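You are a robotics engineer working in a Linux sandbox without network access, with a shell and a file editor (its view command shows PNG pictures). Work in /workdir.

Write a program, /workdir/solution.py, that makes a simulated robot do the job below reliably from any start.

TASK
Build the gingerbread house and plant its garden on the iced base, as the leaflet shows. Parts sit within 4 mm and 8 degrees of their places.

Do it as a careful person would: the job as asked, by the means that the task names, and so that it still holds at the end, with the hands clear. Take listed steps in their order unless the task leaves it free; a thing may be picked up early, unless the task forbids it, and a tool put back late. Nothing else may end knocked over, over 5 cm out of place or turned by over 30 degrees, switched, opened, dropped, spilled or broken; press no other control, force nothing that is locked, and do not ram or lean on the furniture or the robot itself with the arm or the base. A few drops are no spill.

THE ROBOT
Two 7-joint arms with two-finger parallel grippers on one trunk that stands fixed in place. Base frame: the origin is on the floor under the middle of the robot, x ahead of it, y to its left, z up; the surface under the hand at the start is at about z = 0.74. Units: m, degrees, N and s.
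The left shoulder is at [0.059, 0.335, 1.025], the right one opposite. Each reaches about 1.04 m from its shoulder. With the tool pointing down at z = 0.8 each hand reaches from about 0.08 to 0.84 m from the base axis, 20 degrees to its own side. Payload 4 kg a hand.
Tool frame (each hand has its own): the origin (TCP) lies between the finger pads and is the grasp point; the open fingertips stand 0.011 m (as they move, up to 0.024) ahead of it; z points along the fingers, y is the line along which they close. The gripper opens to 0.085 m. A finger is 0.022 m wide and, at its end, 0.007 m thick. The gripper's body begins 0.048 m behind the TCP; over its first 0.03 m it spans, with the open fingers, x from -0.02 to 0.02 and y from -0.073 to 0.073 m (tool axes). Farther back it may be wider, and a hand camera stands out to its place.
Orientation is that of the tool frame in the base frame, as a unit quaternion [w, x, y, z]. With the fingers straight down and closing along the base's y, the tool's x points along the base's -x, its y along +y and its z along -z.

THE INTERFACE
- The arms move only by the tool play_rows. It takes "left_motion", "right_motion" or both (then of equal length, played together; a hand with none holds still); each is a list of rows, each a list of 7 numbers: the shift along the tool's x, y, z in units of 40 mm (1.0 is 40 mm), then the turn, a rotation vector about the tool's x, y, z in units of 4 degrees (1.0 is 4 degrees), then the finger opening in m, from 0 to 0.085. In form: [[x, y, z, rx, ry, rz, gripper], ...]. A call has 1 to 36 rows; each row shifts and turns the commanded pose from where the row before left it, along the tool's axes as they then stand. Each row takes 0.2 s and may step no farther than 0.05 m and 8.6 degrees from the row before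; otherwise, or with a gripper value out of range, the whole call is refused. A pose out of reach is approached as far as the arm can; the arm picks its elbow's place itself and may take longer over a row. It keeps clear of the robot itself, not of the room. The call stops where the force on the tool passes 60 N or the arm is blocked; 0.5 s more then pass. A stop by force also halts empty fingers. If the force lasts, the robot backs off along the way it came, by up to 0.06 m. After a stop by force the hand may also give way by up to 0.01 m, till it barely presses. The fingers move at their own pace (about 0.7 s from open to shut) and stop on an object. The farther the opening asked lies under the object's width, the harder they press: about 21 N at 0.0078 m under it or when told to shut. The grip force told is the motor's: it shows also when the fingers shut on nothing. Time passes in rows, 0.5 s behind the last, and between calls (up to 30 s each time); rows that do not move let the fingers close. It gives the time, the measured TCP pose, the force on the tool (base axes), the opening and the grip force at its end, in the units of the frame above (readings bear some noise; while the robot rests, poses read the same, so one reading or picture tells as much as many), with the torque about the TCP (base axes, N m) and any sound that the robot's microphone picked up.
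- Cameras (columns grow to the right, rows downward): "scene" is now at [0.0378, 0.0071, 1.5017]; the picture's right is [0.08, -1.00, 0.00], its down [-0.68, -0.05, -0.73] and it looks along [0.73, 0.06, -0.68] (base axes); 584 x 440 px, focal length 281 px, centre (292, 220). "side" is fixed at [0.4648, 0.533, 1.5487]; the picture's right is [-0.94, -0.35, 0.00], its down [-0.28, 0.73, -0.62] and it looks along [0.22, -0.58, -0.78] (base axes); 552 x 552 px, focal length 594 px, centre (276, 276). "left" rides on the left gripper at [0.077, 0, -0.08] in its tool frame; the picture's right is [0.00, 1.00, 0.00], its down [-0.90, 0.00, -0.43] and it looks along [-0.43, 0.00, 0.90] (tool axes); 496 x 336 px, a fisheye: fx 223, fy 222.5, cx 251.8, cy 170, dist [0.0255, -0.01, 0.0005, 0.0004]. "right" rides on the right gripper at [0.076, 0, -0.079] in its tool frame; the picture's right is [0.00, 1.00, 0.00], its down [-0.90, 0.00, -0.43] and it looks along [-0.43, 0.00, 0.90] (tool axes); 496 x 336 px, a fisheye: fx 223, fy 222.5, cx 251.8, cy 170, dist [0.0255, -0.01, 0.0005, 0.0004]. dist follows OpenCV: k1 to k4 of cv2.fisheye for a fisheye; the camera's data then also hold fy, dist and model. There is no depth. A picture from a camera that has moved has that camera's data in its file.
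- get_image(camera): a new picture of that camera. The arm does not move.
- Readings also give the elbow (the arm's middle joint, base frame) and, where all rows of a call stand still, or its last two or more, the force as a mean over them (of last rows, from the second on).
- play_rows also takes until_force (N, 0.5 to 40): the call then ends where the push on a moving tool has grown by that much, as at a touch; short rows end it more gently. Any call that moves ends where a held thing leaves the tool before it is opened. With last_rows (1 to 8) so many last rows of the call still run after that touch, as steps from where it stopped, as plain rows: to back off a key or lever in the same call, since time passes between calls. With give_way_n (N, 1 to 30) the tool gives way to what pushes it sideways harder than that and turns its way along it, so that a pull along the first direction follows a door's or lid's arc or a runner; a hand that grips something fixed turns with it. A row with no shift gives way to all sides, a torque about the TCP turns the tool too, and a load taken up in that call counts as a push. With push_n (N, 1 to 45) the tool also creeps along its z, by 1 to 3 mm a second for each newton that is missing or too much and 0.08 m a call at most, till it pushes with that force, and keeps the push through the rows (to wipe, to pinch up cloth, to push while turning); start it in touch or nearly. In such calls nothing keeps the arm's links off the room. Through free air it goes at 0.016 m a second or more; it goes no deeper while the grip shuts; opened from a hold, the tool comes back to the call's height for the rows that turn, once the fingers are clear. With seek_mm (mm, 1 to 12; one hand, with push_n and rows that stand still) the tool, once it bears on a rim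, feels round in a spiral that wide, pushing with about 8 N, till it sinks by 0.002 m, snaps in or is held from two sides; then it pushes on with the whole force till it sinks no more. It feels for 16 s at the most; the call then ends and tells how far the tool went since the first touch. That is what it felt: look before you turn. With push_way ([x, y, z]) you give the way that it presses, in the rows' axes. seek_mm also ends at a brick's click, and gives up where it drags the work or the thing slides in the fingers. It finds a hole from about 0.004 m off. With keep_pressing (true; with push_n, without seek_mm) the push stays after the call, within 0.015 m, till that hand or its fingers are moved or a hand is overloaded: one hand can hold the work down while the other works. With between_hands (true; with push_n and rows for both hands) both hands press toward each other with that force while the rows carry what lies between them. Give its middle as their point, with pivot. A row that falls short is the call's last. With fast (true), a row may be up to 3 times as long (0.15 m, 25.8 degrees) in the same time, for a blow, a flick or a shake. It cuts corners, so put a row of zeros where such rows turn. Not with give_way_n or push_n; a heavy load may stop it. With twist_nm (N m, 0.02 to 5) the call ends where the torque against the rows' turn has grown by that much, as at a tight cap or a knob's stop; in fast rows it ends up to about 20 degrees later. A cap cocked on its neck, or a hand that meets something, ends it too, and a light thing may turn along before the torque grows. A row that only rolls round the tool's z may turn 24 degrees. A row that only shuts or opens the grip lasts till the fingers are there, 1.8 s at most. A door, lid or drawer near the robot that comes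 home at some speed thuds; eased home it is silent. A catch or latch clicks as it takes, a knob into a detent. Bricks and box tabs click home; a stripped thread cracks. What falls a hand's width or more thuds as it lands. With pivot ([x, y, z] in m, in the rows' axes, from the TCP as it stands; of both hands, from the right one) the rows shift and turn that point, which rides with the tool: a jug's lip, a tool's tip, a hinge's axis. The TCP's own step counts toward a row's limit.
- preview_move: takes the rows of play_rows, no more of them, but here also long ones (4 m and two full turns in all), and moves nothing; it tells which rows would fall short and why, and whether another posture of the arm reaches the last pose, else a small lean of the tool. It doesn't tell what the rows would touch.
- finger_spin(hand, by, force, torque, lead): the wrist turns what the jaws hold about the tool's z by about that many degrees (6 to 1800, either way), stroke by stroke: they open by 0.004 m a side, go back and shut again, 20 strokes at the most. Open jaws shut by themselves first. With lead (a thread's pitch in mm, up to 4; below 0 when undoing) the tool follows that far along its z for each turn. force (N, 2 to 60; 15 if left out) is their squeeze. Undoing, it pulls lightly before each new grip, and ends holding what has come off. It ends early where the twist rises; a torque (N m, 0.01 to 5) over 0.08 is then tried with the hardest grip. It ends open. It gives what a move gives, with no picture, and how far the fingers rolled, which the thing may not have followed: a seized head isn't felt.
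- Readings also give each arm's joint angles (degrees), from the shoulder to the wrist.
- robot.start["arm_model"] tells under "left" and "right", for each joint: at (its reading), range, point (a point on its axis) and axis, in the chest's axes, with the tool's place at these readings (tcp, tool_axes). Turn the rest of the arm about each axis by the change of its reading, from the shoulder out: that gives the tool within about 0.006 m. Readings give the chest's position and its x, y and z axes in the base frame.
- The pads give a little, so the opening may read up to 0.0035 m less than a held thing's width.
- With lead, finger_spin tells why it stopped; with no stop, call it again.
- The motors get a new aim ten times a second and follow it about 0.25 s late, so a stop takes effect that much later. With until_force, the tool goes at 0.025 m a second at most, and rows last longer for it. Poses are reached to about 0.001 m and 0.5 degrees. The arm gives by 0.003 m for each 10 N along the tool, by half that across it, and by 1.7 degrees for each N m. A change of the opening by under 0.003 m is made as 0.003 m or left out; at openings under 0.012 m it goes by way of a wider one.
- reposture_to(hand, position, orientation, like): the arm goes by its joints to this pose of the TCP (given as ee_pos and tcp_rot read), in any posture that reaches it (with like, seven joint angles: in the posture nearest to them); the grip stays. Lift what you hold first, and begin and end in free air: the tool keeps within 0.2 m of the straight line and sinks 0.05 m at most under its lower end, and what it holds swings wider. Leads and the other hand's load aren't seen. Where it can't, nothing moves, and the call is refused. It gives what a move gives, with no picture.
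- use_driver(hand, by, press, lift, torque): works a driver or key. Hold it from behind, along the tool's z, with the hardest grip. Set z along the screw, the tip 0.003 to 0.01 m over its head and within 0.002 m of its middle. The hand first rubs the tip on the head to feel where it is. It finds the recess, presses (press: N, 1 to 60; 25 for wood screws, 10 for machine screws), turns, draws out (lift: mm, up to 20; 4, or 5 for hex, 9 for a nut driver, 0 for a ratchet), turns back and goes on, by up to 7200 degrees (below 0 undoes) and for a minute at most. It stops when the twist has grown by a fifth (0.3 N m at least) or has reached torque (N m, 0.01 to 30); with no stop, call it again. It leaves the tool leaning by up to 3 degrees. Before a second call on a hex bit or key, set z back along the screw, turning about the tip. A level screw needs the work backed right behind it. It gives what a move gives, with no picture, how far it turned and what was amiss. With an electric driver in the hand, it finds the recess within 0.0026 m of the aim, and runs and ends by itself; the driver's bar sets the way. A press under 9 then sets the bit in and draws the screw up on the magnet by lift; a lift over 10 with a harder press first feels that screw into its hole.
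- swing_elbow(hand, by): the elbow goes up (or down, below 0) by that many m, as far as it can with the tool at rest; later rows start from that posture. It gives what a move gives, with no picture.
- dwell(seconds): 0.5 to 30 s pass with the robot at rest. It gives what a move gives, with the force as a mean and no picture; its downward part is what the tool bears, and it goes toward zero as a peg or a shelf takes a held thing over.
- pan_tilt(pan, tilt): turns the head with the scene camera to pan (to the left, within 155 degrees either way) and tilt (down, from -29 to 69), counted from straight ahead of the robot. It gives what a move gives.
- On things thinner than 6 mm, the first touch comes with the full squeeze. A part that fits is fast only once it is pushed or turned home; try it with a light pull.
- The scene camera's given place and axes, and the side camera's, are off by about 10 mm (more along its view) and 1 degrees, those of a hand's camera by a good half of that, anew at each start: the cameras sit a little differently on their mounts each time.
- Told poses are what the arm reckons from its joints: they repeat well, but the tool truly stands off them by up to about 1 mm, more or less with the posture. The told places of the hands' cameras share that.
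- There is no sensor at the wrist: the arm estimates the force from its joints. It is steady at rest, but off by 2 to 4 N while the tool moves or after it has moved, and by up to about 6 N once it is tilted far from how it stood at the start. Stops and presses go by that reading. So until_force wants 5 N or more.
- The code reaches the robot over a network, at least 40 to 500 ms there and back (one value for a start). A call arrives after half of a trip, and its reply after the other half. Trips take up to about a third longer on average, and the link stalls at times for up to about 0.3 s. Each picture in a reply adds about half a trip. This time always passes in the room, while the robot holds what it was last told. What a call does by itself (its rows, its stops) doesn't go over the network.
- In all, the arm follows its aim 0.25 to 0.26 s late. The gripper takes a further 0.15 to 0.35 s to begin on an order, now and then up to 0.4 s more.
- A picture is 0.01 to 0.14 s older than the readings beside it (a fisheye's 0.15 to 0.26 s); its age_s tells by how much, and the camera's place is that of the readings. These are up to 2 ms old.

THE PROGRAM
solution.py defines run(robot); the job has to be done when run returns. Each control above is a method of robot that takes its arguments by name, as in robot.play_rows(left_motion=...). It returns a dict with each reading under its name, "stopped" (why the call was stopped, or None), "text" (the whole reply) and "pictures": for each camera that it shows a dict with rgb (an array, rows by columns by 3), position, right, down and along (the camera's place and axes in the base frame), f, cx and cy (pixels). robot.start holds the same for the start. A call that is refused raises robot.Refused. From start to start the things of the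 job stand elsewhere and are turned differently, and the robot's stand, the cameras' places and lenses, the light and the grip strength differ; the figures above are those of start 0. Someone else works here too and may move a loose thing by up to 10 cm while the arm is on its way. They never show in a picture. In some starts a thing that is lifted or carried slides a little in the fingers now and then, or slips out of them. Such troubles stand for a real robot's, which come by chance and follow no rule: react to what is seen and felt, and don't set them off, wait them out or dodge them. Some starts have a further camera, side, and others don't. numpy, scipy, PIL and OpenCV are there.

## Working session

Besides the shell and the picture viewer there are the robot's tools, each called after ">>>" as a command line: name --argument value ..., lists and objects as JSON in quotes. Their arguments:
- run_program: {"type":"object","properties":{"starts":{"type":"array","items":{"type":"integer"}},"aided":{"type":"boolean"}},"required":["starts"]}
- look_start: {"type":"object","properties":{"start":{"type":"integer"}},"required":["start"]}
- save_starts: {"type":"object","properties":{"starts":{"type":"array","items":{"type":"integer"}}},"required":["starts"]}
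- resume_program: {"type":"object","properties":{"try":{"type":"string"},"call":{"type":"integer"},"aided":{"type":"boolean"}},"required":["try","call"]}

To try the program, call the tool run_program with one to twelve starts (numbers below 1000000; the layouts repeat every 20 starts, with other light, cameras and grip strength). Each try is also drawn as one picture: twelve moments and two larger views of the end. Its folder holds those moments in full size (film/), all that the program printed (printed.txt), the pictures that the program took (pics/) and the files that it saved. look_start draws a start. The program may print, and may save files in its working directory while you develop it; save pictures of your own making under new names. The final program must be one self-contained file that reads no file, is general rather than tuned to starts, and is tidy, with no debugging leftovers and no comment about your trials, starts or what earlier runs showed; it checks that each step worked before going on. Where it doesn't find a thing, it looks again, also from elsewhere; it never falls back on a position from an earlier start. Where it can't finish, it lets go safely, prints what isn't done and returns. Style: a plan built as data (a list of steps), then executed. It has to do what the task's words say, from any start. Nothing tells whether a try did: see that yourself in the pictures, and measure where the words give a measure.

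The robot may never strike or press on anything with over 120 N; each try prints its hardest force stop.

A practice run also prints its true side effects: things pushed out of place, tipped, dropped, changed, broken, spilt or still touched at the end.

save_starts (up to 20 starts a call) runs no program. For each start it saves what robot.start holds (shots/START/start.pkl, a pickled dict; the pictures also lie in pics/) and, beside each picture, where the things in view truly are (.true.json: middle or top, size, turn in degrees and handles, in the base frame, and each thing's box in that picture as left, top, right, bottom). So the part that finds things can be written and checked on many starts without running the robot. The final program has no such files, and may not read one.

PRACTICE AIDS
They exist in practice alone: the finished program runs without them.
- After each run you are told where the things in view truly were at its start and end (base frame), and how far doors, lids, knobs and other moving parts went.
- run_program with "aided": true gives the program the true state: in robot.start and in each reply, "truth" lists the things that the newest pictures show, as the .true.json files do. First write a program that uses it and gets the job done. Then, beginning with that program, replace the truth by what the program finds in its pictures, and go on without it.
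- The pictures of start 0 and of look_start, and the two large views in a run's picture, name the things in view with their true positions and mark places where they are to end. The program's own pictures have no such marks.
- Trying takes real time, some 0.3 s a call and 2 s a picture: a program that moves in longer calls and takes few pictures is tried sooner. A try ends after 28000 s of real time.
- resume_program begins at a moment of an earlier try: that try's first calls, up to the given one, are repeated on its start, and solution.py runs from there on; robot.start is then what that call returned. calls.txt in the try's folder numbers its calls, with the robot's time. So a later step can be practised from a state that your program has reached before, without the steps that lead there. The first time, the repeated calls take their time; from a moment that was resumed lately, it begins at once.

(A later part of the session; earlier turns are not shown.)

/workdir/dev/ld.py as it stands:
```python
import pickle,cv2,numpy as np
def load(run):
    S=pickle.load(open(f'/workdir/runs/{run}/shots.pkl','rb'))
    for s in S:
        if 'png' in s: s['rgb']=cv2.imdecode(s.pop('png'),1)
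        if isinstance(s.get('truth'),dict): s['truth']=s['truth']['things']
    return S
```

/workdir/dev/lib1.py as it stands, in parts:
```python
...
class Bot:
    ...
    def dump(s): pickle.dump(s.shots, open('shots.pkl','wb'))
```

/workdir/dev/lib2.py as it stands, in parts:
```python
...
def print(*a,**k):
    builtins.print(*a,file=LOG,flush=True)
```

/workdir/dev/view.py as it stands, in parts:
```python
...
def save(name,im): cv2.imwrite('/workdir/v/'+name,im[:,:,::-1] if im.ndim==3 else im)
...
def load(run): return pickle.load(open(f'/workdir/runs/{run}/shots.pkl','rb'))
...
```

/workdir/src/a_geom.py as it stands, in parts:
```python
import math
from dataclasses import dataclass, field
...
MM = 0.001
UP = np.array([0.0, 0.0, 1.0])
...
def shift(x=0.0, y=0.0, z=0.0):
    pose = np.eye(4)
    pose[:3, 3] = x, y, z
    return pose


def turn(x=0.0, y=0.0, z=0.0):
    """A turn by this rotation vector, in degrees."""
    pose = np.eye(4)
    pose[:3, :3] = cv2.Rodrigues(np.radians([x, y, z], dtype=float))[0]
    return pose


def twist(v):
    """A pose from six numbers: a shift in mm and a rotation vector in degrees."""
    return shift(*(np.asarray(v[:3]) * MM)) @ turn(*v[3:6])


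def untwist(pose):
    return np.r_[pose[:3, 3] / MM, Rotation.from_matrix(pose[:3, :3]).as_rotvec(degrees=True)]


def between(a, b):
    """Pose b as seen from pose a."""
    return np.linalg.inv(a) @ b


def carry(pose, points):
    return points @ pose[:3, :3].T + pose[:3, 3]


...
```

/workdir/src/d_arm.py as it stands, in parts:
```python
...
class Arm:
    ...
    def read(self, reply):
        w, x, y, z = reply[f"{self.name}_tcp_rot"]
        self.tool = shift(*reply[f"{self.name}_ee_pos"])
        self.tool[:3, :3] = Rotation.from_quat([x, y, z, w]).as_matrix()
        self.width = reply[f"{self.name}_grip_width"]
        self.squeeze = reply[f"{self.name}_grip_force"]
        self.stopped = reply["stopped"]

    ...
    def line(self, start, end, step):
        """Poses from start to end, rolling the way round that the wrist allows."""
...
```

```bash
cd /workdir; python3 - <<'E'
import numpy as np, itertools
for s in (15,14,9):
    L=[l.split() for l in open(f'runs/023_start{s}/log.txt')]
    for k,g in itertools.groupby(L,key=lambda l:(l[0],l[1])):
        d=np.array([[float(x) for x in l[2:]] for l in g]); n=len(d)
        ch=[d[i:i+40] for i in range(0,n,40)]
        print(s,k,n,' | '.join(f"{c[:,0].mean():.1f}:{np.median(c[:,3]):.1f} {c[:,4].min():.0f}-{c[:,4].max():.0f}" for c in ch),'LAST',d[-2:,[0,2,3,4]].tolist() if n<240 else '')
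E
```

```text
15 ('left', 'toad') 152 17.4:20.3 11-16 | 17.9:20.3 8-13 | 18.4:20.3 8-11 | 18.8:20.3 2-15 LAST [[18.96, 31.1, 19.9, 3.1], [18.97, 33.6, 19.2, 1.5]]
15 ('left', 'lolly') 240 16.1:19.2 11-15 | 16.6:19.2 8-12 | 17.1:19.2 6-10 | 17.5:19.2 4-10 | 18.0:19.2 1-5 | 18.5:19.2 0-4 LAST 
15 ('left', 'tree') 240 18.4:22.0 15-18 | 18.9:22.0 12-16 | 19.4:22.0 8-13 | 19.8:22.0 5-17 | 20.3:22.0 4-17 | 20.8:22.0 1-5 LAST 
15 ('left', 'knob') 1 13.7:13.6 0-0 LAST [[13.7, 27.6, 13.6, 0.1]]
15 ('right', 'toad') 144 17.4:20.3 12-16 | 17.9:20.6 8-12 | 18.4:20.6 6-12 | 18.7:20.6 0-16 LAST [[18.86, 31.8, 27.6, 0.1], [18.88, 35.3, 19.2, 0.2]]
15 ('right', 'lolly') 240 16.1:19.2 12-15 | 16.6:19.2 8-12 | 17.1:19.2 6-12 | 17.5:19.2 1-12 | 18.0:18.5 0-3 | 18.5:18.5 0-0 LAST 
15 ('right', 'tree') 240 18.4:22.0 15-17 | 18.9:22.0 12-16 | 19.4:22.0 8-13 | 19.8:22.0 6-17 | 20.3:22.0 4-17 | 20.8:22.0 1-5 LAST 
15 ('right', 'knob') 240 13.9:17.5 14-18 | 14.4:17.5 12-16 | 14.9:17.5 8-13 | 15.3:17.5 6-17 | 15.8:17.5 4-17 | 16.3:17.5 3-5 LAST 
14 ('left', 'toad') 240 17.4:20.4 10-16 | 17.9:20.8 8-12 | 18.4:20.8 6-14 | 18.8:20.4 1-14 | 19.3:20.0 0-2 | 19.8:20.4 0-1 LAST 
14 ('left', 'lolly') 153 16.1:19.2 10-16 | 16.6:19.2 9-12 | 17.1:19.6 7-14 | 17.5:19.6 0-30 LAST [[17.67, 35.2, 18.9, 3.7], [17.68, 34.1, 17.5, 30.3]]
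14 ('left', 'tree') 240 18.4:22.0 13-18 | 18.9:22.0 10-16 | 19.4:22.0 7-14 | 19.8:22.0 7-14 | 20.3:22.0 2-17 | 20.8:22.0 3-4 LAST 
14 ('left', 'knob') 240 13.9:17.5 14-19 | 14.4:17.5 13-17 | 14.9:17.5 8-14 | 15.3:17.5 7-11 | 15.8:17.5 4-15 | 16.3:16.4 0-14 LAST 
14 ('right', 'toad') 146 17.4:20.4 10-16 | 17.9:20.8 8-12 | 18.4:20.8 6-14 | 18.8:20.8 3-36 LAST [[18.89, 31.6, 20.0, 3.3], [18.9, 38.4, 18.5, 35.7]]
14 ('right', 'lolly') 240 16.1:19.2 10-16 | 16.6:19.2 9-13 | 17.1:19.6 6-15 | 17.5:19.6 4-9 | 18.0:18.9 0-8 | 18.5:18.9 0-1 LAST 
14 ('right', 'tree') 240 18.4:22.0 13-18 | 18.9:22.0 10-14 | 19.4:22.0 7-13 | 19.8:22.0 6-10 | 20.3:22.0 4-15 | 20.8:22.0 2-4 LAST 
14 ('right', 'knob') 240 13.9:17.5 14-19 | 14.4:17.5 13-17 | 14.9:17.5 8-14 | 15.3:17.5 7-10 | 15.8:17.5 4-15 | 16.3:16.8 0-5 LAST 
9 ('left', 'toad') 240 17.4:20.9 5-8 | 17.9:20.9 5-6 | 18.4:21.2 4-6 | 18.8:21.2 3-8 | 19.3:21.2 2-8 | 19.8:21.2 1-7 LAST 
9 ('left', 'lolly') 240 16.1:19.6 5-7 | 16.6:19.6 4-6 | 17.1:19.6 3-6 | 17.5:19.6 3-7 | 18.0:19.6 2-8 | 18.5:20.0 1-3 LAST 
9 ('left', 'tree') 240 18.4:22.0 6-8 | 18.9:22.0 6-6 | 19.4:22.0 4-6 | 19.8:22.0 3-5 | 20.3:22.0 2-8 | 20.8:22.0 2-3 LAST 
9 ('left', 'knob') 240 13.9:17.6 6-8 | 14.4:17.6 5-7 | 14.9:17.6 3-6 | 15.3:17.6 3-5 | 15.8:17.6 2-8 | 16.3:17.6 1-8 LAST 
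9 ('right', 'toad') 240 17.4:20.9 5-8 | 17.9:20.9 5-6 | 18.4:21.2 3-6 | 18.8:21.2 2-5 | 19.3:21.2 2-5 | 19.8:20.9 0-2 LAST 
9 ('right', 'lolly') 240 16.1:19.6 5-8 | 16.6:19.6 4-6 | 17.1:19.6 3-6 | 17.5:19.6 2-5 | 18.0:19.6 2-21 | 18.5:20.0 1-3 LAST 
9 ('right', 'tree') 240 18.4:22.0 6-9 | 18.9:22.0 6-7 | 19.4:22.0 3-6 | 19.8:22.0 3-8 | 20.3:22.0 1-8 | 20.8:22.0 1-3 LAST 
9 ('right', 'knob') 240 13.9:17.6 6-9 | 14.4:17.6 6-7 | 14.9:17.6 3-7 | 15.3:17.6 3-4 | 15.8:17.6 2-8 | 16.3:17.6 2-7 LAST 
```

```bash
cd /workdir
cat > src/c_view.py <<'E'

# ---------------------------------------------------------------- pictures

class View:
    """One picture and the place that it was taken from."""

    def __init__(self, picture):
        self.rgb = np.ascontiguousarray(picture["rgb"], dtype=np.uint8)
        self.focal = np.array([picture["f"], picture.get("fy", picture["f"])], float)
        self.centre = np.array([picture["cx"], picture["cy"]], float)
        self.fisheye = np.array(picture["dist"], float) if picture.get("model") == "fisheye" else None
        u, _, vt = np.linalg.svd(np.array([picture[k] for k in ("right", "down", "along")], float).T)
        self.told = shift(*picture["position"])
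        self.told[:3, :3] = u @ vt
        self.pose = self.told
        self.white = np.zeros(2)
        self.open = np.zeros(self.rgb.shape[:2], np.uint8)  # where the picture shows the room
        self.open[2:-2, 2:-2] = 1
        if self.fisheye is not None:
            rows, columns = np.indices(self.open.shape)
            self.open[np.hypot(columns - self.centre[0], rows - self.centre[1]) > 0.47 * len(columns[0])] = 0
        self.maps = {}

    def project(self, points):
        x, y, z = np.moveaxis((points - self.pose[:3, 3]) @ self.pose[:3, :3], -1, 0)
        if self.fisheye is None:
            scale = 1 / np.maximum(z, 1e-3)
        else:
            radius = np.maximum(np.hypot(x, y), 1e-9)
            angle = np.minimum(np.arctan2(radius, z), 1.5)
            scale = angle * np.polyval([*self.fisheye[::-1], 1], angle ** 2) / radius
        return np.stack([x * scale, y * scale], -1) * self.focal + self.centre

    @staticmethod
    def sample(image, pixels):
        """The image's values at pixels given as an array of rows x columns x 2."""
        return cv2.remap(image, pixels.astype(np.float32), None, cv2.INTER_LINEAR)

    def hide(self, outlines):
        """Leaves out what these convex bodies (the hand's own fingers) cover."""
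        for corners in outlines:
            hull = cv2.convexHull(self.project(corners).round().astype(np.int32))
            cv2.fillConvexPoly(self.open, hull, 0)

    def chroma(self):
        """Red and blue against green, as logarithms, so that shade hardly changes them."""
        logs = np.log(cv2.GaussianBlur(self.rgb.astype(np.float32), (0, 0), 0.6) + 4)
        return logs[..., [0, 2]] - logs[..., 1:2] - self.white.astype(np.float32)


def level_grid(frame, half_x, half_y, step):
    """Points on the frame's x-y plane, as rows (y) x columns (x) x 3."""
    x, y = np.meshgrid(np.arange(-half_x, half_x + step / 2, step), np.arange(-half_y, half_y + step / 2, step))
    return carry(frame, np.stack([x, y, np.zeros_like(x)], -1))


# ---------------------------------------------------------------- the iced base

def spot_base(view):
    """The middle of the white slab on the green board, roughly, or None."""
    step = 4 * MM
    grid = level_grid(shift(0.65, 0, TABLE + 0.024), 0.45, 0.7, step)
    pixels = view.project(grid)
    red, blue = np.moveaxis(view.sample(view.chroma(), pixels), -1, 0)
    light = view.sample(view.rgb, pixels).min(-1)
    green = (red < -0.12) & (blue < -0.03) & (light > 15)
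    _, labels, stats, _ = cv2.connectedComponentsWithStats(
        cv2.morphologyEx(green.astype(np.uint8), cv2.MORPH_OPEN, np.ones((3, 3))))
    patches = 1 + np.flatnonzero(stats[1:, cv2.CC_STAT_AREA] * step ** 2 > 0.003)
    if not len(patches):
        return None
    board = np.zeros(green.shape, np.uint8)
    cv2.fillConvexPoly(board, cv2.convexHull(cv2.findNonZero(np.isin(labels, patches).astype(np.uint8))), 1)
    pale = (board > 0) & ~green & (np.hypot(red, blue) < 0.22) & (light > 40)
    pale = cv2.morphologyEx(pale.astype(np.uint8), cv2.MORPH_OPEN, np.ones((3, 3)))
    for outline in sorted(cv2.findContours(pale, cv2.RETR_EXTERNAL, cv2.CHAIN_APPROX_SIMPLE)[0],
                          key=cv2.contourArea, reverse=True):
        (column, row), sides, _ = cv2.minAreaRect(outline)
        if np.all(np.abs(np.sort(sides) * step - BASE_SIZE) < 0.045):
            return grid[round(row), round(column)]
    return None


def find_holes(view, base, margin):
    """The middles of the dark, hole-sized spots on white, as points in the base's top plane."""
    step = 0.4 * MM
    grid = level_grid(base, *(BASE_SIZE / 2 + margin), step)
    pixels = view.project(grid)
    light = view.sample(view.rgb[..., 1].astype(np.float32), pixels)
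    around = cv2.morphologyEx(light, cv2.MORPH_CLOSE, np.ones((31, 31)))
    depth = 1 - light / (around + 1)
    _, labels, stats, _ = cv2.connectedComponentsWithStats((depth > 0.3).astype(np.uint8))
    shown = view.sample(view.open, pixels)
    spots = []
    for label, (left, top, wide, high, area) in enumerate(stats):
        if label and 11 < min(wide, high) and max(wide, high) < 25 and area > 0.62 * wide * high:
            box = np.s_[max(top - 6, 0):top + high + 6, max(left - 6, 0):left + wide + 6]
            if shown[box].all():
                spots.append(grid[box][labels[box] == label].mean(0))
    return np.reshape(spots, (-1, 3))


def match_holes(spots):
    """The base's pose that puts most of its holes on the spots, and how many that is."""
    best, most = None, 0
    for i, j in itertools.permutations(range(len(spots)), 2):
        seen = spots[j] - spots[i]
        for a, b in itertools.combinations(HOLES, 2):
            scale = np.linalg.norm(seen) / np.linalg.norm(b - a)
            if abs(scale - 1) < 0.12 and np.linalg.norm(b - a) > 0.1:
                yaw = turn(z=math.degrees(math.atan2(seen[1], seen[0]) - math.atan2(*(b - a)[1::-1])))
                pose = shift(*(spots[i] - scale * yaw[:3, :3] @ a)) @ yaw
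                gaps = np.linalg.norm(carry(pose, scale * HOLES)[:, None] - spots, axis=2).min(1)
                score = np.maximum(0, 1 - (gaps / 0.01) ** 2).sum()
                if score > most:
                    best, most = pose, score
    return best, most


def adjust(sightings, mount, base):
    """The camera mount and base pose that explain the sightings (view, hole, pixel) best."""
    def unpack(v):
        return mount @ twist(v[:6]), base @ twist([*v[6:9], 0, 0, v[9]])

    def misses(v):
        new_mount, new_base = unpack(v)
        for view, _, _ in sightings:
            view.pose = view.told @ new_mount
        return np.concatenate([(view.project(carry(new_base, holes)) - pixels).ravel() / 0.3
                               for view, holes, pixels in sightings]
                              + [untwist(new_mount) / [6, 6, 10, 0.7, 0.7, 0.7], v[8:9] / 10])

    result = least_squares(misses, np.zeros(10), loss="soft_l1")
    return *unpack(result.x), 0.3 * np.median(np.abs(result.fun))
E
cat > src/b_kit.py <<'E'

# ---------------------------------------------------------------- the kit (mm unless scaled by MM)

TABLE = 0.74
BASE_SIZE = np.array([190, 240]) * MM
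# The base's frame lies in the middle of its top, with x along the ridge of the house.
TREE_HOLES = [(60, 96.5), (60, -97), (0, -97)]
LOLLIPOP_HOLES = [(-78, -30), (-78, 30)]
TOADSTOOL_HOLES = [(-20, 96.5), (-70, -90)]
HOLES = np.array([(x, y, 0) for x, y in TREE_HOLES + LOLLIPOP_HOLES + TOADSTOOL_HOLES]) * MM
E
sed -i 's/^import math$/import itertools\nimport math/' src/a_geom.py
cat > dev/t0.py <<'E'
import sys,pickle,glob,time
sys.path.insert(0,'/workdir/dev')
for f in sorted(glob.glob('/workdir/src/[a-d]*.py')): exec(compile(open(f).read(),f,'exec'))
from ld import load
from view import grid,save,up
RUNS=['018_start%d'%s for s in (5,7,9,12,14,15)]
E
cat > dev/t1.py <<'E'
from t0 import *
for i in range(20):
    s=pickle.load(open(f'/workdir/shots/{i}/start.pkl','rb')); p=spot_base(View(s['pictures']['scene'])); print(None if p is None else ((p-[.653,-.01,.764])*1000).round()[:2],end=' ')
print()
CAL={}
for run in RUNS:
    S=load(run); c=spot_base(View(S[0])); print(run,((c-[.653,-.01,.764])*1000).round())
    for h in('left','right'):
        t=time.time()
        V=[View(s) for s in S if s['tag']=='cal' and s['cam']==h]
        sp=find_holes(V[0],shift(*c),0.06); base,n=match_holes(sp); mount=np.eye(4); cnt=[]
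        sights=[]
        for v in V:
            v.pose=v.told@mount
            sp=find_holes(v,base,0.01); d=np.linalg.norm(carry(base,HOLES)[:,None]-sp,axis=2); ok=d.min(1)<0.022
            sights.append((v,HOLES[ok],v.project(sp[d.argmin(1)[ok]]))); cnt.append(int(ok.sum()))
            mount,base,e=adjust(sights,mount,base)
        print(' ',h,len(sp),round(n,1),cnt,untwist(mount).round(2),untwist(shift(-.653,.01,-.764)@base).round(2)[[0,1,2,5]],round(e,2),round(time.time()-t,1))
        CAL[run,h]=mount,base
pickle.dump(CAL,open('/workdir/dev/cal.pkl','wb'))
E
cd dev; python3 t1.py
```

```text
[ 27. -10.] [19. 14.] [ 3. -6.] [3. 6.] [  7. -14.] [-17.  -2.] [-13.  14.] [19. -6.] [-1.  6.] [-1.  2.] [ -5. -26.] [-5.  6.] [19. 30.] [3. 2.] None [-29.  -2.] [ 7. -6.] [19. -2.] [  3. -10.] [19.  6.] 
018_start5 [-21.  -2.   0.]
  left 5 7.0 [7, 7, 6, 4, 7, 7, 7, 6, 5, 5] [ 1.3  -5.61  8.03  0.25  0.82  1.06] [-0.65  0.33 -2.05 -0.4 ] 0.35 0.8
  right 4 7.0 [7, 7, 6, 5, 7, 7, 7, 6, 4, 4] [ 5.36 -2.42 10.59 -0.13  0.56  0.2 ] [-0.11 -0.07 -0.61  0.16] 0.29 0.8
018_start7 [19. -6.  0.]
  left 5 7.0 [7, 7, 6, 5, 7, 7, 7, 6, 5, 5] [-2.2  -1.75 -2.65  0.23  0.08 -0.8 ] [ 0.51  0.6  -0.85  0.15] 0.33 0.6
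  right 4 7.0 [7, 7, 7, 5, 7, 7, 7, 6, 4, 4] [ 5.43  0.71 -3.97 -1.19  0.06  1.92] [-0.16 -0.18 -1.71 -1.37] 0.33 0.7
018_start9 [-1.  2.  0.]
  left 5 7.0 [7, 7, 6, 4, 7, 7, 7, 6, 5, 5] [ 0.74 -3.25  7.37  0.12  0.67 -0.12] [ 0.59  0.8  -1.36  0.53] 0.34 0.6
  right 5 7.0 [7, 7, 7, 5, 7, 7, 7, 6, 5, 5] [-4.55 -1.24 -6.12 -0.14 -0.17  0.46] [ 0.05  1.78 -1.03 -0.74] 0.35 0.6
018_start12 [19. 26.  0.]
  left 9 7.0 [7, 7, 6, 5, 7, 7, 7, 7, 5, 7] [ -1.96   0.09 -12.84  -0.03   0.65   0.69] [-0.19 -0.46 -0.51 -0.58] 0.24 0.6
  right 4 7.0 [7, 7, 5, 5, 7, 7, 7, 6, 4, 4] [-2.31  3.25  8.01 -0.12 -0.5  -0.06] [-0.13 -0.9  -2.31 -0.17] 0.38 0.6Traceback (most recent call last):
  File "/workdir/dev/t1.py", line 7, in <module>
    S=load(run); c=spot_base(View(S[0])); print(run,((c-[.653,-.01,.764])*1000).round())
                                                      ~^~~~~~~~~~~~~~~~~
TypeError: unsupported operand type(s) for -: 'NoneType' and 'list'
```

```bash
cd /workdir; python3 - <<'E'
p='src/c_view.py'
t=open(p).read()
t=t.replace('''    step = 4 * MM
    grid = level_grid(shift(0.65''','''    step = 4 * MM
    view.white = np.median(view.chroma(), axis=(0, 1))
    grid = level_grid(shift(0.65''')
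open(p,'w').write(t)
E
cat > dev/t1.py <<'E'
from t0 import *
for i in range(20):
    s=pickle.load(open(f'/workdir/shots/{i}/start.pkl','rb')); p=spot_base(View(s['pictures']['scene'])); print(None if p is None else ((p-[.653,-.01,.764])*1000).round()[:2],end=' ')
print()
CAL={};RES={}
for run in RUNS:
    S=load(run); c=spot_base(View(S[0])); print(run,((c-[.653,-.01,.764])*1000).round())
    for h in('left','right'):
        t=time.time()
        I=[i for i,s in enumerate(S) if s['tag'] in('cal','survey') and s['cam']==h]
        V=[View(S[i]) for i in I]
        sp=find_holes(V[0],shift(*c),0.06); base,n=match_holes(sp); mount=np.eye(4); cnt=[]
        sights=[]
        for v in V:
            v.pose=v.told@mount
            sp=find_holes(v,base,0.01); d=np.linalg.norm(carry(base,HOLES)[:,None]-np.r_[sp,[[9,9,9]]],axis=2); ok=d.min(1)<0.022
            sights.append((v,HOLES[ok],v.project(sp[d.argmin(1)[ok]]))); cnt.append(int(ok.sum()))
            mount,base,e=adjust(sights,mount,base)
        print(' ',h,cnt[10:],untwist(mount).round(2),untwist(shift(-.653,.01,-.764)@base).round(2)[[0,1,2,5]],round(e,2))
        R=[v.project(carry(base,H))-p for v,H,p in sights]
        print('     mean',' '.join('%.1f,%.1f'%tuple(r.mean(0)) for r in R if len(r)),' sd',np.sqrt(np.mean(np.concatenate([r-r.mean(0) for r in R if len(r)])**2)).round(2))
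        CAL[run,h]=mount,base; RES[run,h]=[(S[i]['tool'],v.told,v.focal,v.centre,v.fisheye,H,p) for i,(v,H,p) in zip(I,sights)]
pickle.dump(CAL,open('/workdir/dev/cal.pkl','wb'));pickle.dump(RES,open('/workdir/dev/res.pkl','wb'))
E
cd dev; python3 t1.py
```

```text
[ 27. -14.] [19. 14.] [ 3. -2.] [3. 6.] [ 11. -14.] [-21.  -2.] [-9. 14.] [19. -6.] [-1.  6.] [-1.  2.] [ -1. -26.] [-5.  6.] [19. 30.] [7. 2.] [-1. -2.] [-25.  -2.] [ 7. -2.] [19. -2.] [  3. -10.] [19.  6.] 
018_start5 [-21.  -2.   0.]
  left [7, 4, 2, 3] [ 1.86 -5.44  7.81  0.29  0.79  0.53] [-0.71  0.37 -1.96  0.12] 0.3
     mean 0.8,0.0 -0.6,0.4 -0.5,-0.9 -0.2,0.2 0.1,0.0 -0.5,-0.2 0.9,1.1 -0.4,-0.0 0.3,-0.7 0.8,-0.0 -0.0,0.1 -0.2,-0.2 -0.3,-0.3 0.3,0.2  sd 0.26
  right [7, 4, 2, 6] [ 5.35 -2.67 10.42 -0.22  0.48  0.48] [-0.15 -0.1  -0.59 -0.13] 0.27
     mean -0.1,-0.4 -0.5,-0.2 -0.0,-0.2 0.1,-0.2 0.1,0.2 0.4,-0.5 -0.1,0.9 -0.2,-0.2 -0.3,1.0 0.0,0.5 0.5,0.3 -0.1,-0.5 -0.1,-0.2 -0.1,0.1  sd 0.24
018_start7 [19. -6.  0.]
  left [7, 4, 2, 6] [-1.76 -2.02 -2.89  0.13  0.03 -1.04] [ 0.47  0.6  -0.76  0.33] 0.28
     mean -0.0,-0.6 0.1,0.2 0.1,-1.4 -0.4,0.2 0.4,-0.3 -0.5,0.1 -0.6,0.0 0.9,0.5 0.3,-0.2 0.5,2.2 -0.1,0.2 0.4,-0.6 -0.4,-0.1 -0.1,0.2  sd 0.25
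  right [7, 4, 2, 7] [ 5.5   1.29 -4.16 -1.01  0.41  0.73] [-0.02 -0.22 -1.19 -0.16] 0.31
     mean -0.3,0.5 0.8,-2.0 0.4,1.1 0.1,0.6 -0.1,-0.2 -0.4,1.1 0.0,-0.2 0.1,-0.4 -1.4,-0.5 0.3,1.3 -0.2,-0.4 0.2,-0.5 0.2,-0.2 -0.1,0.2  sd 0.22
018_start9 [-1.  2.  0.]
  left [7, 4, 2, 5] [ 1.81 -2.84  7.13  0.2   0.29  0.1 ] [ 0.54  0.84 -1.2   0.19] 0.33
     mean 0.7,1.0 0.2,0.1 -0.5,-0.0 -0.4,-0.2 0.4,-1.2 -0.3,0.5 0.6,0.4 -0.4,-1.2 -0.0,-0.0 0.1,-0.5 -0.1,0.4 -0.3,-0.9 -0.2,-0.4 0.0,0.0  sd 0.26
  right [7, 4, 2, 7] [-5.47 -0.8  -6.16 -0.06  0.3  -0.25] [ 0.01  1.64 -0.95  0.07] 0.25
     mean -1.6,-0.0 -0.1,0.1 0.5,0.2 0.4,-0.3 -1.2,0.0 0.1,0.0 0.5,0.4 -0.5,-1.0 0.1,1.7 -0.0,-0.2 0.2,-0.1 0.0,-0.1 0.5,-0.1 -0.1,0.0  sd 0.24
018_start12 [19. 30.  0.]
  left [7, 4, 2, 4] [ -1.64   0.19 -13.01  -0.02   0.73   0.04] [-0.21 -0.45 -0.48  0.07] 0.24
     mean 0.7,-0.1 0.8,-0.0 -0.3,0.3 -0.2,-0.1 -0.1,-0.4 0.0,-0.2 0.2,0.8 -0.3,0.2 -0.0,0.4 0.3,-0.5 -0.1,-0.0 -0.4,-0.1 -0.0,-0.4 0.1,0.4  sd 0.21
  right [7, 4, 2, 4] [-2.76  3.02  7.72 -0.2  -0.39  0.03] [-0.15 -0.92 -2.23 -0.23] 0.35
     mean -0.2,-0.3 1.1,0.8 -0.4,-1.1 0.5,0.7 -0.5,-0.2 0.3,0.7 0.3,-0.2 -0.5,-0.1 -0.3,-0.4 -1.0,0.1 0.3,0.2 0.1,-0.9 -0.1,-0.3 -0.0,0.3  sd 0.28
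018_start14 [-5. -2.  0.]
  left [6, 4, 2, 4] [ -3.12   0.35 -11.93   0.25  -0.45  -0.39] [-0.43 -0.02 -0.59  0.12] 0.18
     mean -0.1,-0.3 -0.4,0.1 -0.2,0.2 0.2,0.0 0.0,0.6 0.3,-0.1 -0.3,0.2 0.3,-0.2 -0.2,-0.9 0.3,0.1 0.0,-0.0 -0.1,-0.1 -0.3,-0.1 0.1,0.0  sd 0.17
  right [7, 4, 2, 7] [ 1.85 -3.44 -3.83  0.2  -0.42  0.06] [ 0.86  0.13 -0.12 -0.08] 0.18
     mean -0.2,-0.5 -0.2,0.1 -0.1,0.1 0.2,-0.2 -0.1,0.0 0.2,0.2 -0.2,-0.1 0.2,-0.2 0.2,0.7 -0.3,-0.1 0.1,0.2 0.0,-0.2 -0.0,-0.1 0.1,0.1  sd 0.2
018_start15 [-25.  -2.   0.]
  left [2, 2, 0, 0] [ 4.84  2.58 -7.78  0.37 -0.52  0.07] [ 0.83 -0.4   0.83  0.04] 0.29
     mean -0.4,0.2 0.1,0.2 -0.3,-0.1 -0.4,0.3 0.9,-0.5 0.0,0.1 0.4,0.7 -0.2,-1.8 0.3,-0.1 0.4,-2.1 -0.3,0.3 -1.0,-0.4  sd 0.33
  right [7, 4, 2, 3] [-1.13 -5.05 -6.45  0.7   0.17 -0.22] [-0.55  0.01 -1.21 -0.29] 0.32
     mean -1.7,-1.1 -0.2,-0.1 -0.4,-0.4 0.6,-0.2 0.1,-0.2 0.5,-0.2 0.7,0.5 -0.4,0.4 -0.5,0.2 -0.2,0.4 0.4,0.3 0.0,-0.2 -0.1,-0.7 -0.2,0.2  sd 0.22
```

```bash
cd /workdir/dev; python3 - <<'E'
from t0 import *
RES=pickle.load(open('res.pkl','rb'))
for k in (('018_start7','left'),('018_start7','right'),('018_start14','right')):
    D=np.array([untwist(between(r[0],r[1])) for r in RES[k]]); D-=np.median(D,0)
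    print(k,np.linalg.norm(D[:,:3],axis=1).round(2),np.linalg.norm(D[:,3:],axis=1).round(2))
ims=[]
for run in RUNS:
    S=load(run)
    for i in (11,29,25): ims.append(S[i]['rgb'])
save('a.png',cv2.resize(grid(ims,3)[:,:,:],None,fx=.8,fy=.8,interpolation=cv2.INTER_AREA))
E
```

```text
('018_start7', 'left') [0.8  0.19 0.23 0.11 0.4  0.27 0.61 0.31 0.08 0.83 0.23 0.72 0.08 0.42] [0.11 0.17 0.05 0.1  0.05 0.07 0.1  0.2  0.09 0.13 0.05 0.16 0.18 0.13]
('018_start7', 'right') [0.5  1.3  0.44 0.32 0.1  0.97 0.25 0.37 0.54 0.52 0.34 0.41 0.29 0.25] [0.13 0.17 0.03 0.11 0.03 0.08 0.09 0.17 0.1  0.18 0.14 0.04 0.06 0.12]
('018_start14', 'right') [0.75 0.47 0.22 0.42 2.51 0.49 0.48 1.11 1.03 0.49 0.44 0.56 0.98 0.27] [0.31 0.05 0.18 0.1  0.22 0.2  0.05 0.14 0.13 0.13 0.13 0.1  0.19 0.04]
```

View /workdir/v/a.png

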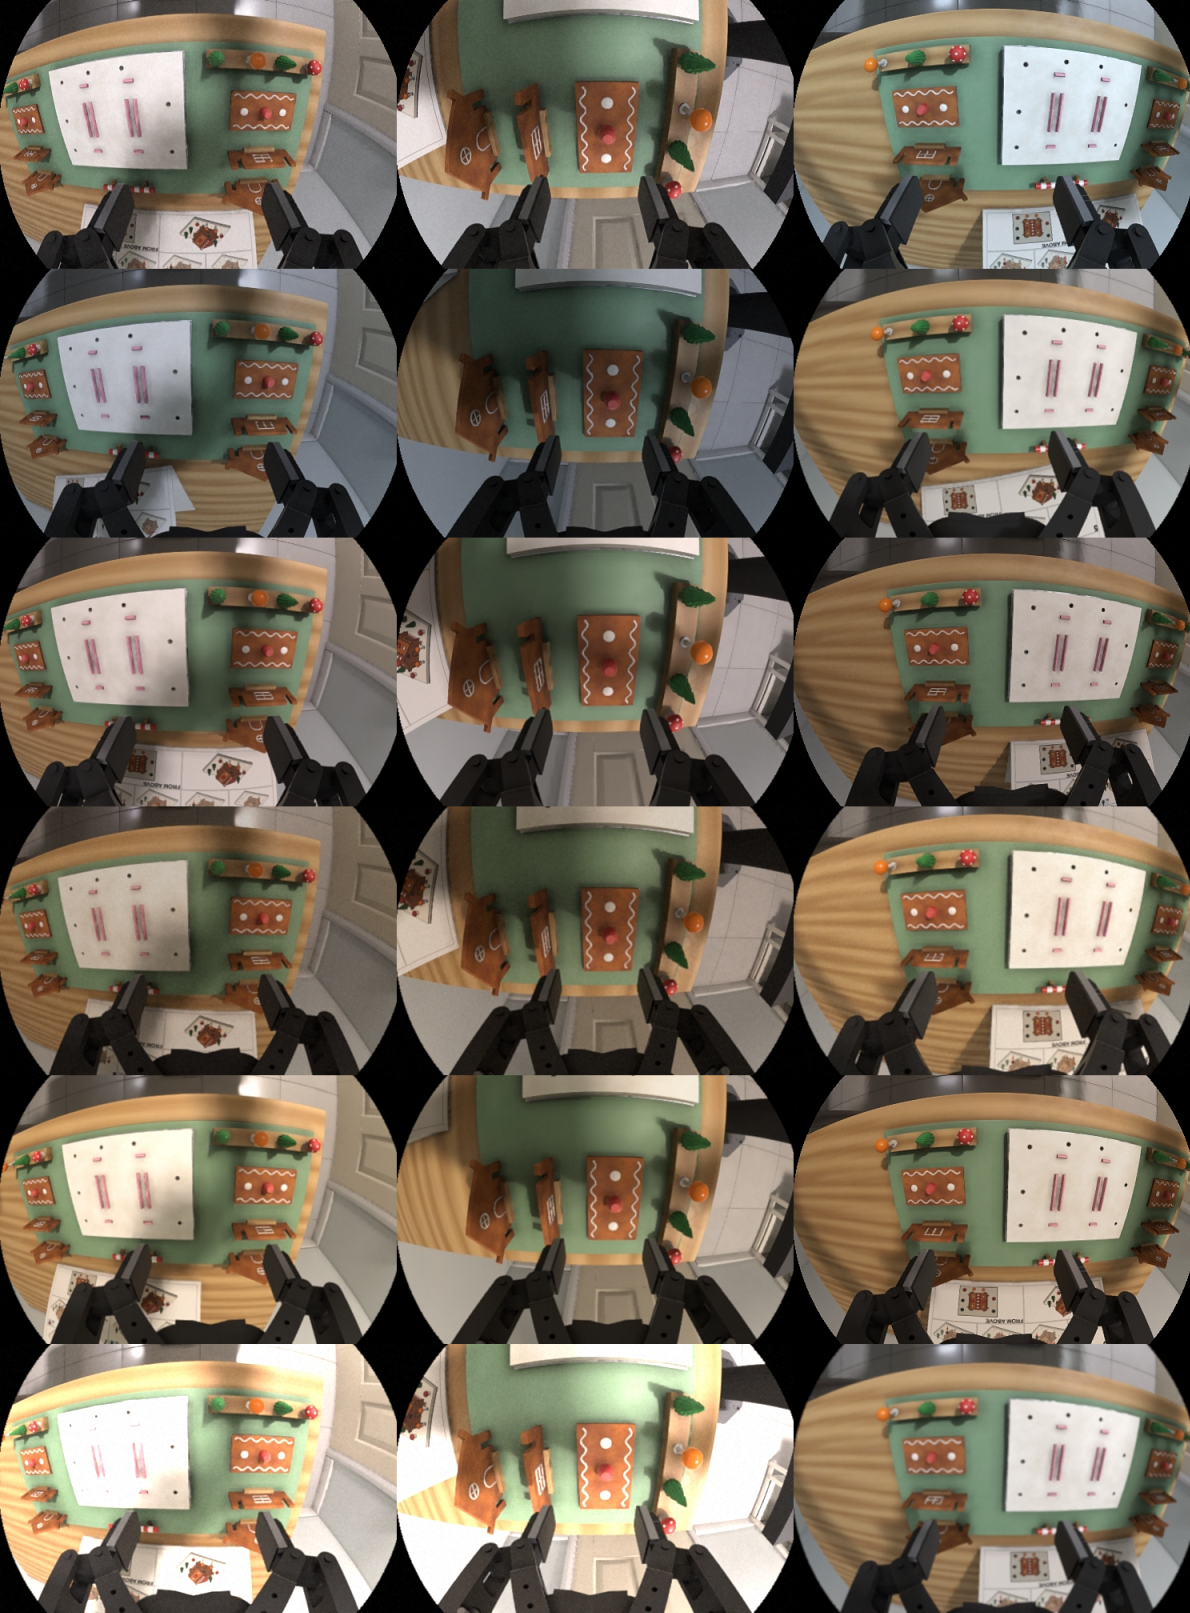

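```bash
cd /workdir/dev; python3 - <<'E'
from t0 import *
CAL=pickle.load(open('cal.pkl','rb'))
rows=[]
for run,h,idx in (('018_start15','left',(1,2,4,7,11)),('018_start7','left',(1,4)),('018_start12','right',(15,18)),('018_start15','right',(15,18))):
    S=load(run); m,b=CAL[run,h]
    for i in idx:
        v=View(S[i]); v.pose=v.told@m
        rows.append(np.hstack([v.sample(v.rgb,v.project(level_grid(b@shift(*H),.008,.008,.0002))) for H in HOLES]))
rows.append(rows[0]*0)
save('a.png',np.hstack([np.vstack(rows[:6]),np.vstack(rows[6:])]))
E
```

```text
(no output)
```

View /workdir/v/a.png

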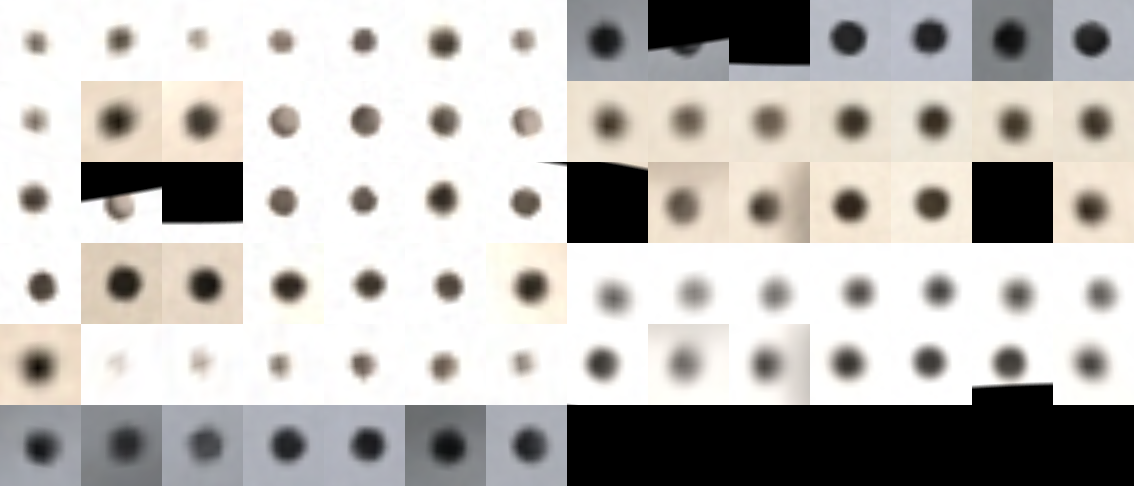

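```bash
cd /workdir/dev; python3 - <<'E'
from t0 import *
CAL=pickle.load(open('cal.pkl','rb'))
run='018_start14'; S=load(run)
print([(i,s['tag'][:5],s['cam'][0]) for i,s in enumerate(S) if 'look1' in s['tag']])
def first(tag,cam): return [i for i,s in enumerate(S) if s['tag']==tag and s['cam']==cam][0]
ims=[]
def zoom(i,c,half=0.03,res=0.00016):
    v=View(S[i]); v.pose=v.told@CAL[run,S[i]['cam']][0]
    d=np.array(c)-v.pose[:3,3]; d[2]=0; d/=np.linalg.norm(d); F=shift(*c); F[:3,0]=np.cross(d,UP); F[:3,1]=-UP; F[:3,2]=d
    im=v.sample(v.rgb,v.project(level_grid(F,half,half,res))); im=(255*(im/255)**0.7).astype(np.uint8)
    for k in range(-25,30,5):
        p=int((k*MM+half)/res); cv2.line(im,(p,0),(p,6+6*(k%10==0)),(255,255,0)); cv2.line(im,(0,p),(6+6*(k%10==0),p),(255,255,0))
    ims.append(im)
zoom(first('tree around','left'),(.568,.155,.79)); zoom(first('tree around','left'),(.568,.251,.79)); zoom(first('lolly around','left'),(.568,.203,.79)); zoom(first('toad around','left'),(.568,.299,.78))
zoom(first('tree around','left'),(.568,.203,.79));zoom(first('lolly around','left'),(.568,.299,.78)); zoom(first('roof around','left'),(.648,.235,.76)); zoom(first('roof around','right'),(.568,-.19,.78))
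save('a.png',grid(ims,4))
E
```

```text
[(29, 'wall ', 'l'), (37, 'wall ', 'r'), (45, 'gable', 'r'), (53, 'gable', 'l'), (61, 'roof ', 'l'), (69, 'roof ', 'r'), (77, 'stick', 'r'), (85, 'tree ', 'l'), (93, 'tree ', 'r'), (101, 'tree ', 'r'), (109, 'lolly', 'r'), (117, 'lolly', 'l'), (125, 'toad ', 'l'), (133, 'toad ', 'r')]
```

View /workdir/v/a.png

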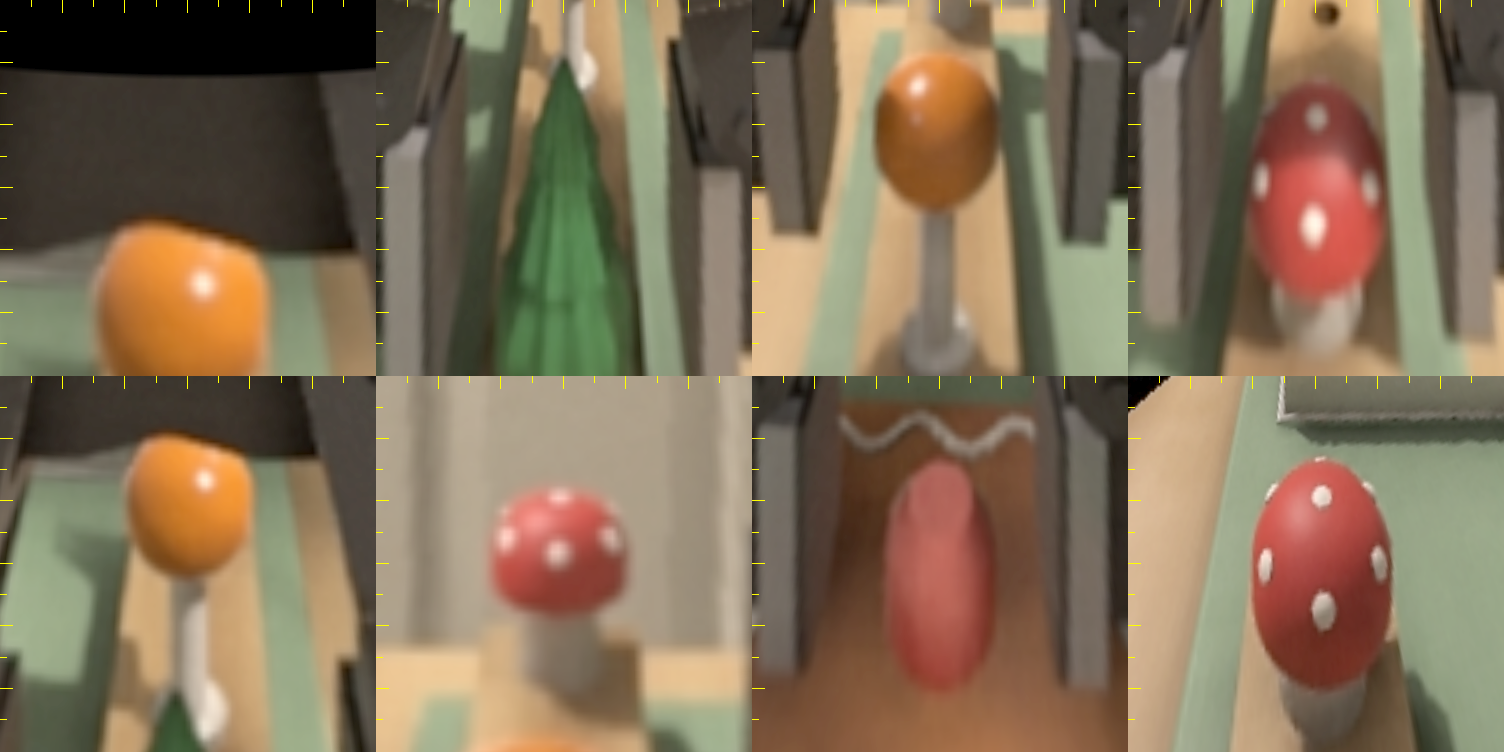

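```bash
cd /workdir; cat >> src/b_kit.py <<'E'


class Piece:
    """A convex bit of a part, all of one colour."""

    def __init__(self, colour, corners):
        self.colour = colour
        self.corners = np.array(corners, float) * MM
        self.faces = np.unique(ConvexHull(self.corners).equations.round(7), axis=0)


def plate(outline, thickness=6):
    """A piece of upright gingerbread with this outline in x and z."""
    return Piece("brown", [(x, side * thickness / 2, z) for x, z in outline for side in (-1, 1)])


def oblong(x0, x1, z0, z1):
    return [(x0, z0), (x1, z0), (x1, z1), (x0, z1)]


def ring(radius, count=16):
    return [(radius * math.cos(a), radius * math.sin(a)) for a in np.arange(count) * 2 * math.pi / count]


def lathed(colour, profile, y=0):
    """A round piece from its (radius, height) profile."""
    return Piece(colour, [(u, v + y, z) for radius, z in profile for u, v in ring(radius)])


def mirrored(*outlines):
    return [plate([(side * x, z) for x, z in outline]) for outline in outlines for side in (-1, 1)]


SHAPES = dict(
    wall=[plate(oblong(-55, 55, 0, 25)), plate(oblong(-36.5, 36.5, 0, 50)), *mirrored(oblong(43.5, 55, 0, 50))],
    gable=[plate([(-55, 26), (55, 26), (55, 50), (0, 88.5), (-55, 50)]), plate(oblong(-36.5, 36.5, 0, 50)),
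           *mirrored(oblong(43.5, 55, 0, 50), [(54, 50.5), (59, 58), (66.5, 53), (55, 37), (50, 45)])],
    roof=[plate(oblong(-32.5, 32.5, 0, 5), 110), lathed("red", [(8.75, 5), (8.75, 15), (7.5, 20), (5, 23)]),
          *[lathed("white", [(6, 5), (5, 7), (3, 8)], y) for y in (-32, 32)]],
    stick=[Piece(("red", "white")[k % 2], [(x, *yz) for x in (10 * k - 55, 10 * k - 45) for yz in ring(6)])
           for k in range(11)],
    tree=[lathed("green", [(11, 6), (10.5, 14), (0.5, 46)])],
    lollipop=[lathed("orange", [(10 * math.sin(a), 36 + 10 * math.cos(a)) for a in np.linspace(0.2, 2.94, 9)])],
    toadstool=[lathed("red", [(9.5, 12), (11, 15), (10.5, 20), (8, 24.5), (3.5, 27.5)])])
E
cat >> dev/t0.py <<'E'
NAME=dict(wall='wall',gable='gable',roof='roof',stick='stick',tree='tree',lolly='lollipop',toad='toadstool')
def m_(x,y,z,yaw=0): return shift(x*MM,y*MM,z*MM)@turn(z=yaw)
def roof_(s): return m_(0,0,88.5)@turn(x=-35*s)@m_(0,33.5*s,0,90*s)
B0=shift(.653,-.01,.764)
PL=[('wall','left',m_(723,235,748,90),m_(0,40,0)),('wall','right',m_(723,-255,748,-90),m_(0,-40,0)),
       ('gable','right',m_(793,-255,748,-90),m_(40,0,0,-90)),('gable','left',m_(793,235,748,90),m_(-40,0,0,90)),
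       ('roof','left',m_(648,235,748),roof_(1)),('roof','right',m_(648,-255,748),roof_(-1)),
       ('stick','right',m_(799,-10,764,-90),m_(0,0,95,180)),
       ('tree','left',m_(568,251,764,-90),m_(60,96.5,0,-90)),('tree','right',m_(568,-250,764,90),m_(60,-97,0,90)),('tree','right',m_(568,155,764,90),m_(0,-97,0,90)),
       ('lollipop','right',m_(568,-310,764),m_(-78,-30,0)),('lollipop','left',m_(568,203,764),m_(-78,30,0)),
       ('toadstool','left',m_(568,299,764,-90),m_(-20,96.5,0,-90)),('toadstool','right',m_(568,-190,764,90),m_(-70,-90,0,90))]
def steps(S):
    """per part: dict tag->shot"""
    out=[];cur={}
    for s in S:
        t=s['tag'].split()
        if len(t)==2:
            cur[t[1]]=s
            if t[1]=='left2': out.append(cur);cur={}
    return out
E
cat > dev/t2.py <<'E'
from t0 import *
CAL=pickle.load(open('cal.pkl','rb'))
col=dict(brown=(150,80,30),red=(255,0,0),orange=(255,160,0),green=(0,120,0),white=(200,200,255),board=(120,255,160),wood=(230,210,120),base=(120,120,120),pink=(255,120,220))
ims=[]
for run in RUNS:
    S=load(run); st=steps(S)
    for h in('left','right'):
        mount,base=CAL[run,h]; P={k:[] for k in col}
        def vw(s):
            v=View(s); v.pose=v.told@mount; return v
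        w=[]
        for s in S:
            if s['tag']=='cal' and s['cam']==h:
                v=vw(s); px=v.project(level_grid(base,.085,.11,.005)); c=v.sample(v.chroma(),px); l=v.sample(v.rgb,px); ok=(l.max(-1)<250)&(l.min(-1)>70)&(v.sample(v.open,px)>0); w.append(c[ok])
        white=np.median(np.concatenate(w),0)
        for (k,hh,T,Q),d in zip(PL,st):
            if hh!=h: continue
            for tag in('look1','look2'):
                v=vw(d[tag]); v.white=white; C=v.chroma()
                def add(name,pts,er=3):
                    m=np.zeros(C.shape[:2],np.uint8); cv2.fillConvexPoly(m,cv2.convexHull(v.project(pts).round().astype(np.int32)),1); m=cv2.erode(m,np.ones((er,er)))*v.open
                    c=C[m>0]; P[name].append(c[::max(1,len(c)//150)])
                if k!='roof' or run in RUNS[3:]:
                  for p in SHAPES[k]: add(p.colour,carry(T,p.corners),5)
                s_=1 if h=='left' else -1
                add('board',np.array([[x,-.01+y*s_,.748] for x in(.6,.78) for y in(.135,.16)]))
                if k in('tree','lollipop','toadstool'): add('wood',np.array([[x,T[1,3]+y,.764] for x in(.560,.576) for y in(.018,.03)]));add('wood',np.array([[x,T[1,3]+y,.74] for x in(.50,.52) for y in(-.03,.03)]))
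                if k=='gable': add('wood',np.array([[x,-.01+y*s_,.74] for x in(.835,.86) for y in(.1,.17)]))
        im=np.zeros((330,372,3),np.uint8)
        for g in np.arange(-1,1.6,.5): cv2.line(im,(int((g+1)*150),0),(int((g+1)*150),330),(60,60,60)); cv2.line(im,(0,int((0.4-g+1)*150)-150),(372,int((0.4-g+1)*150)-150),(60,60,60))
        for g in (-1.5,): cv2.line(im,(0,int((0.4-g)*150)),(372,int((0.4-g)*150)),(60,60,60))
        for k,c in col.items():
            if P[k]:
                for r,b in np.concatenate(P[k]):
                    x,y=int((r+1)*150),int((0.4-b)*150)
                    if 0<=x<372 and 0<=y<330: im[y,x]=c
        cv2.putText(im,f"{run[4:]} {h} {white.round(2)}",(3,12),0,.45,(255,255,255)); ims.append(im)
        CAL[run,h,'w']=white
pickle.dump(CAL,open('cal2.pkl','wb'))
save('a.png',grid(ims,4))
E
cd dev; python3 t2.py
```

```text
(no output)
```

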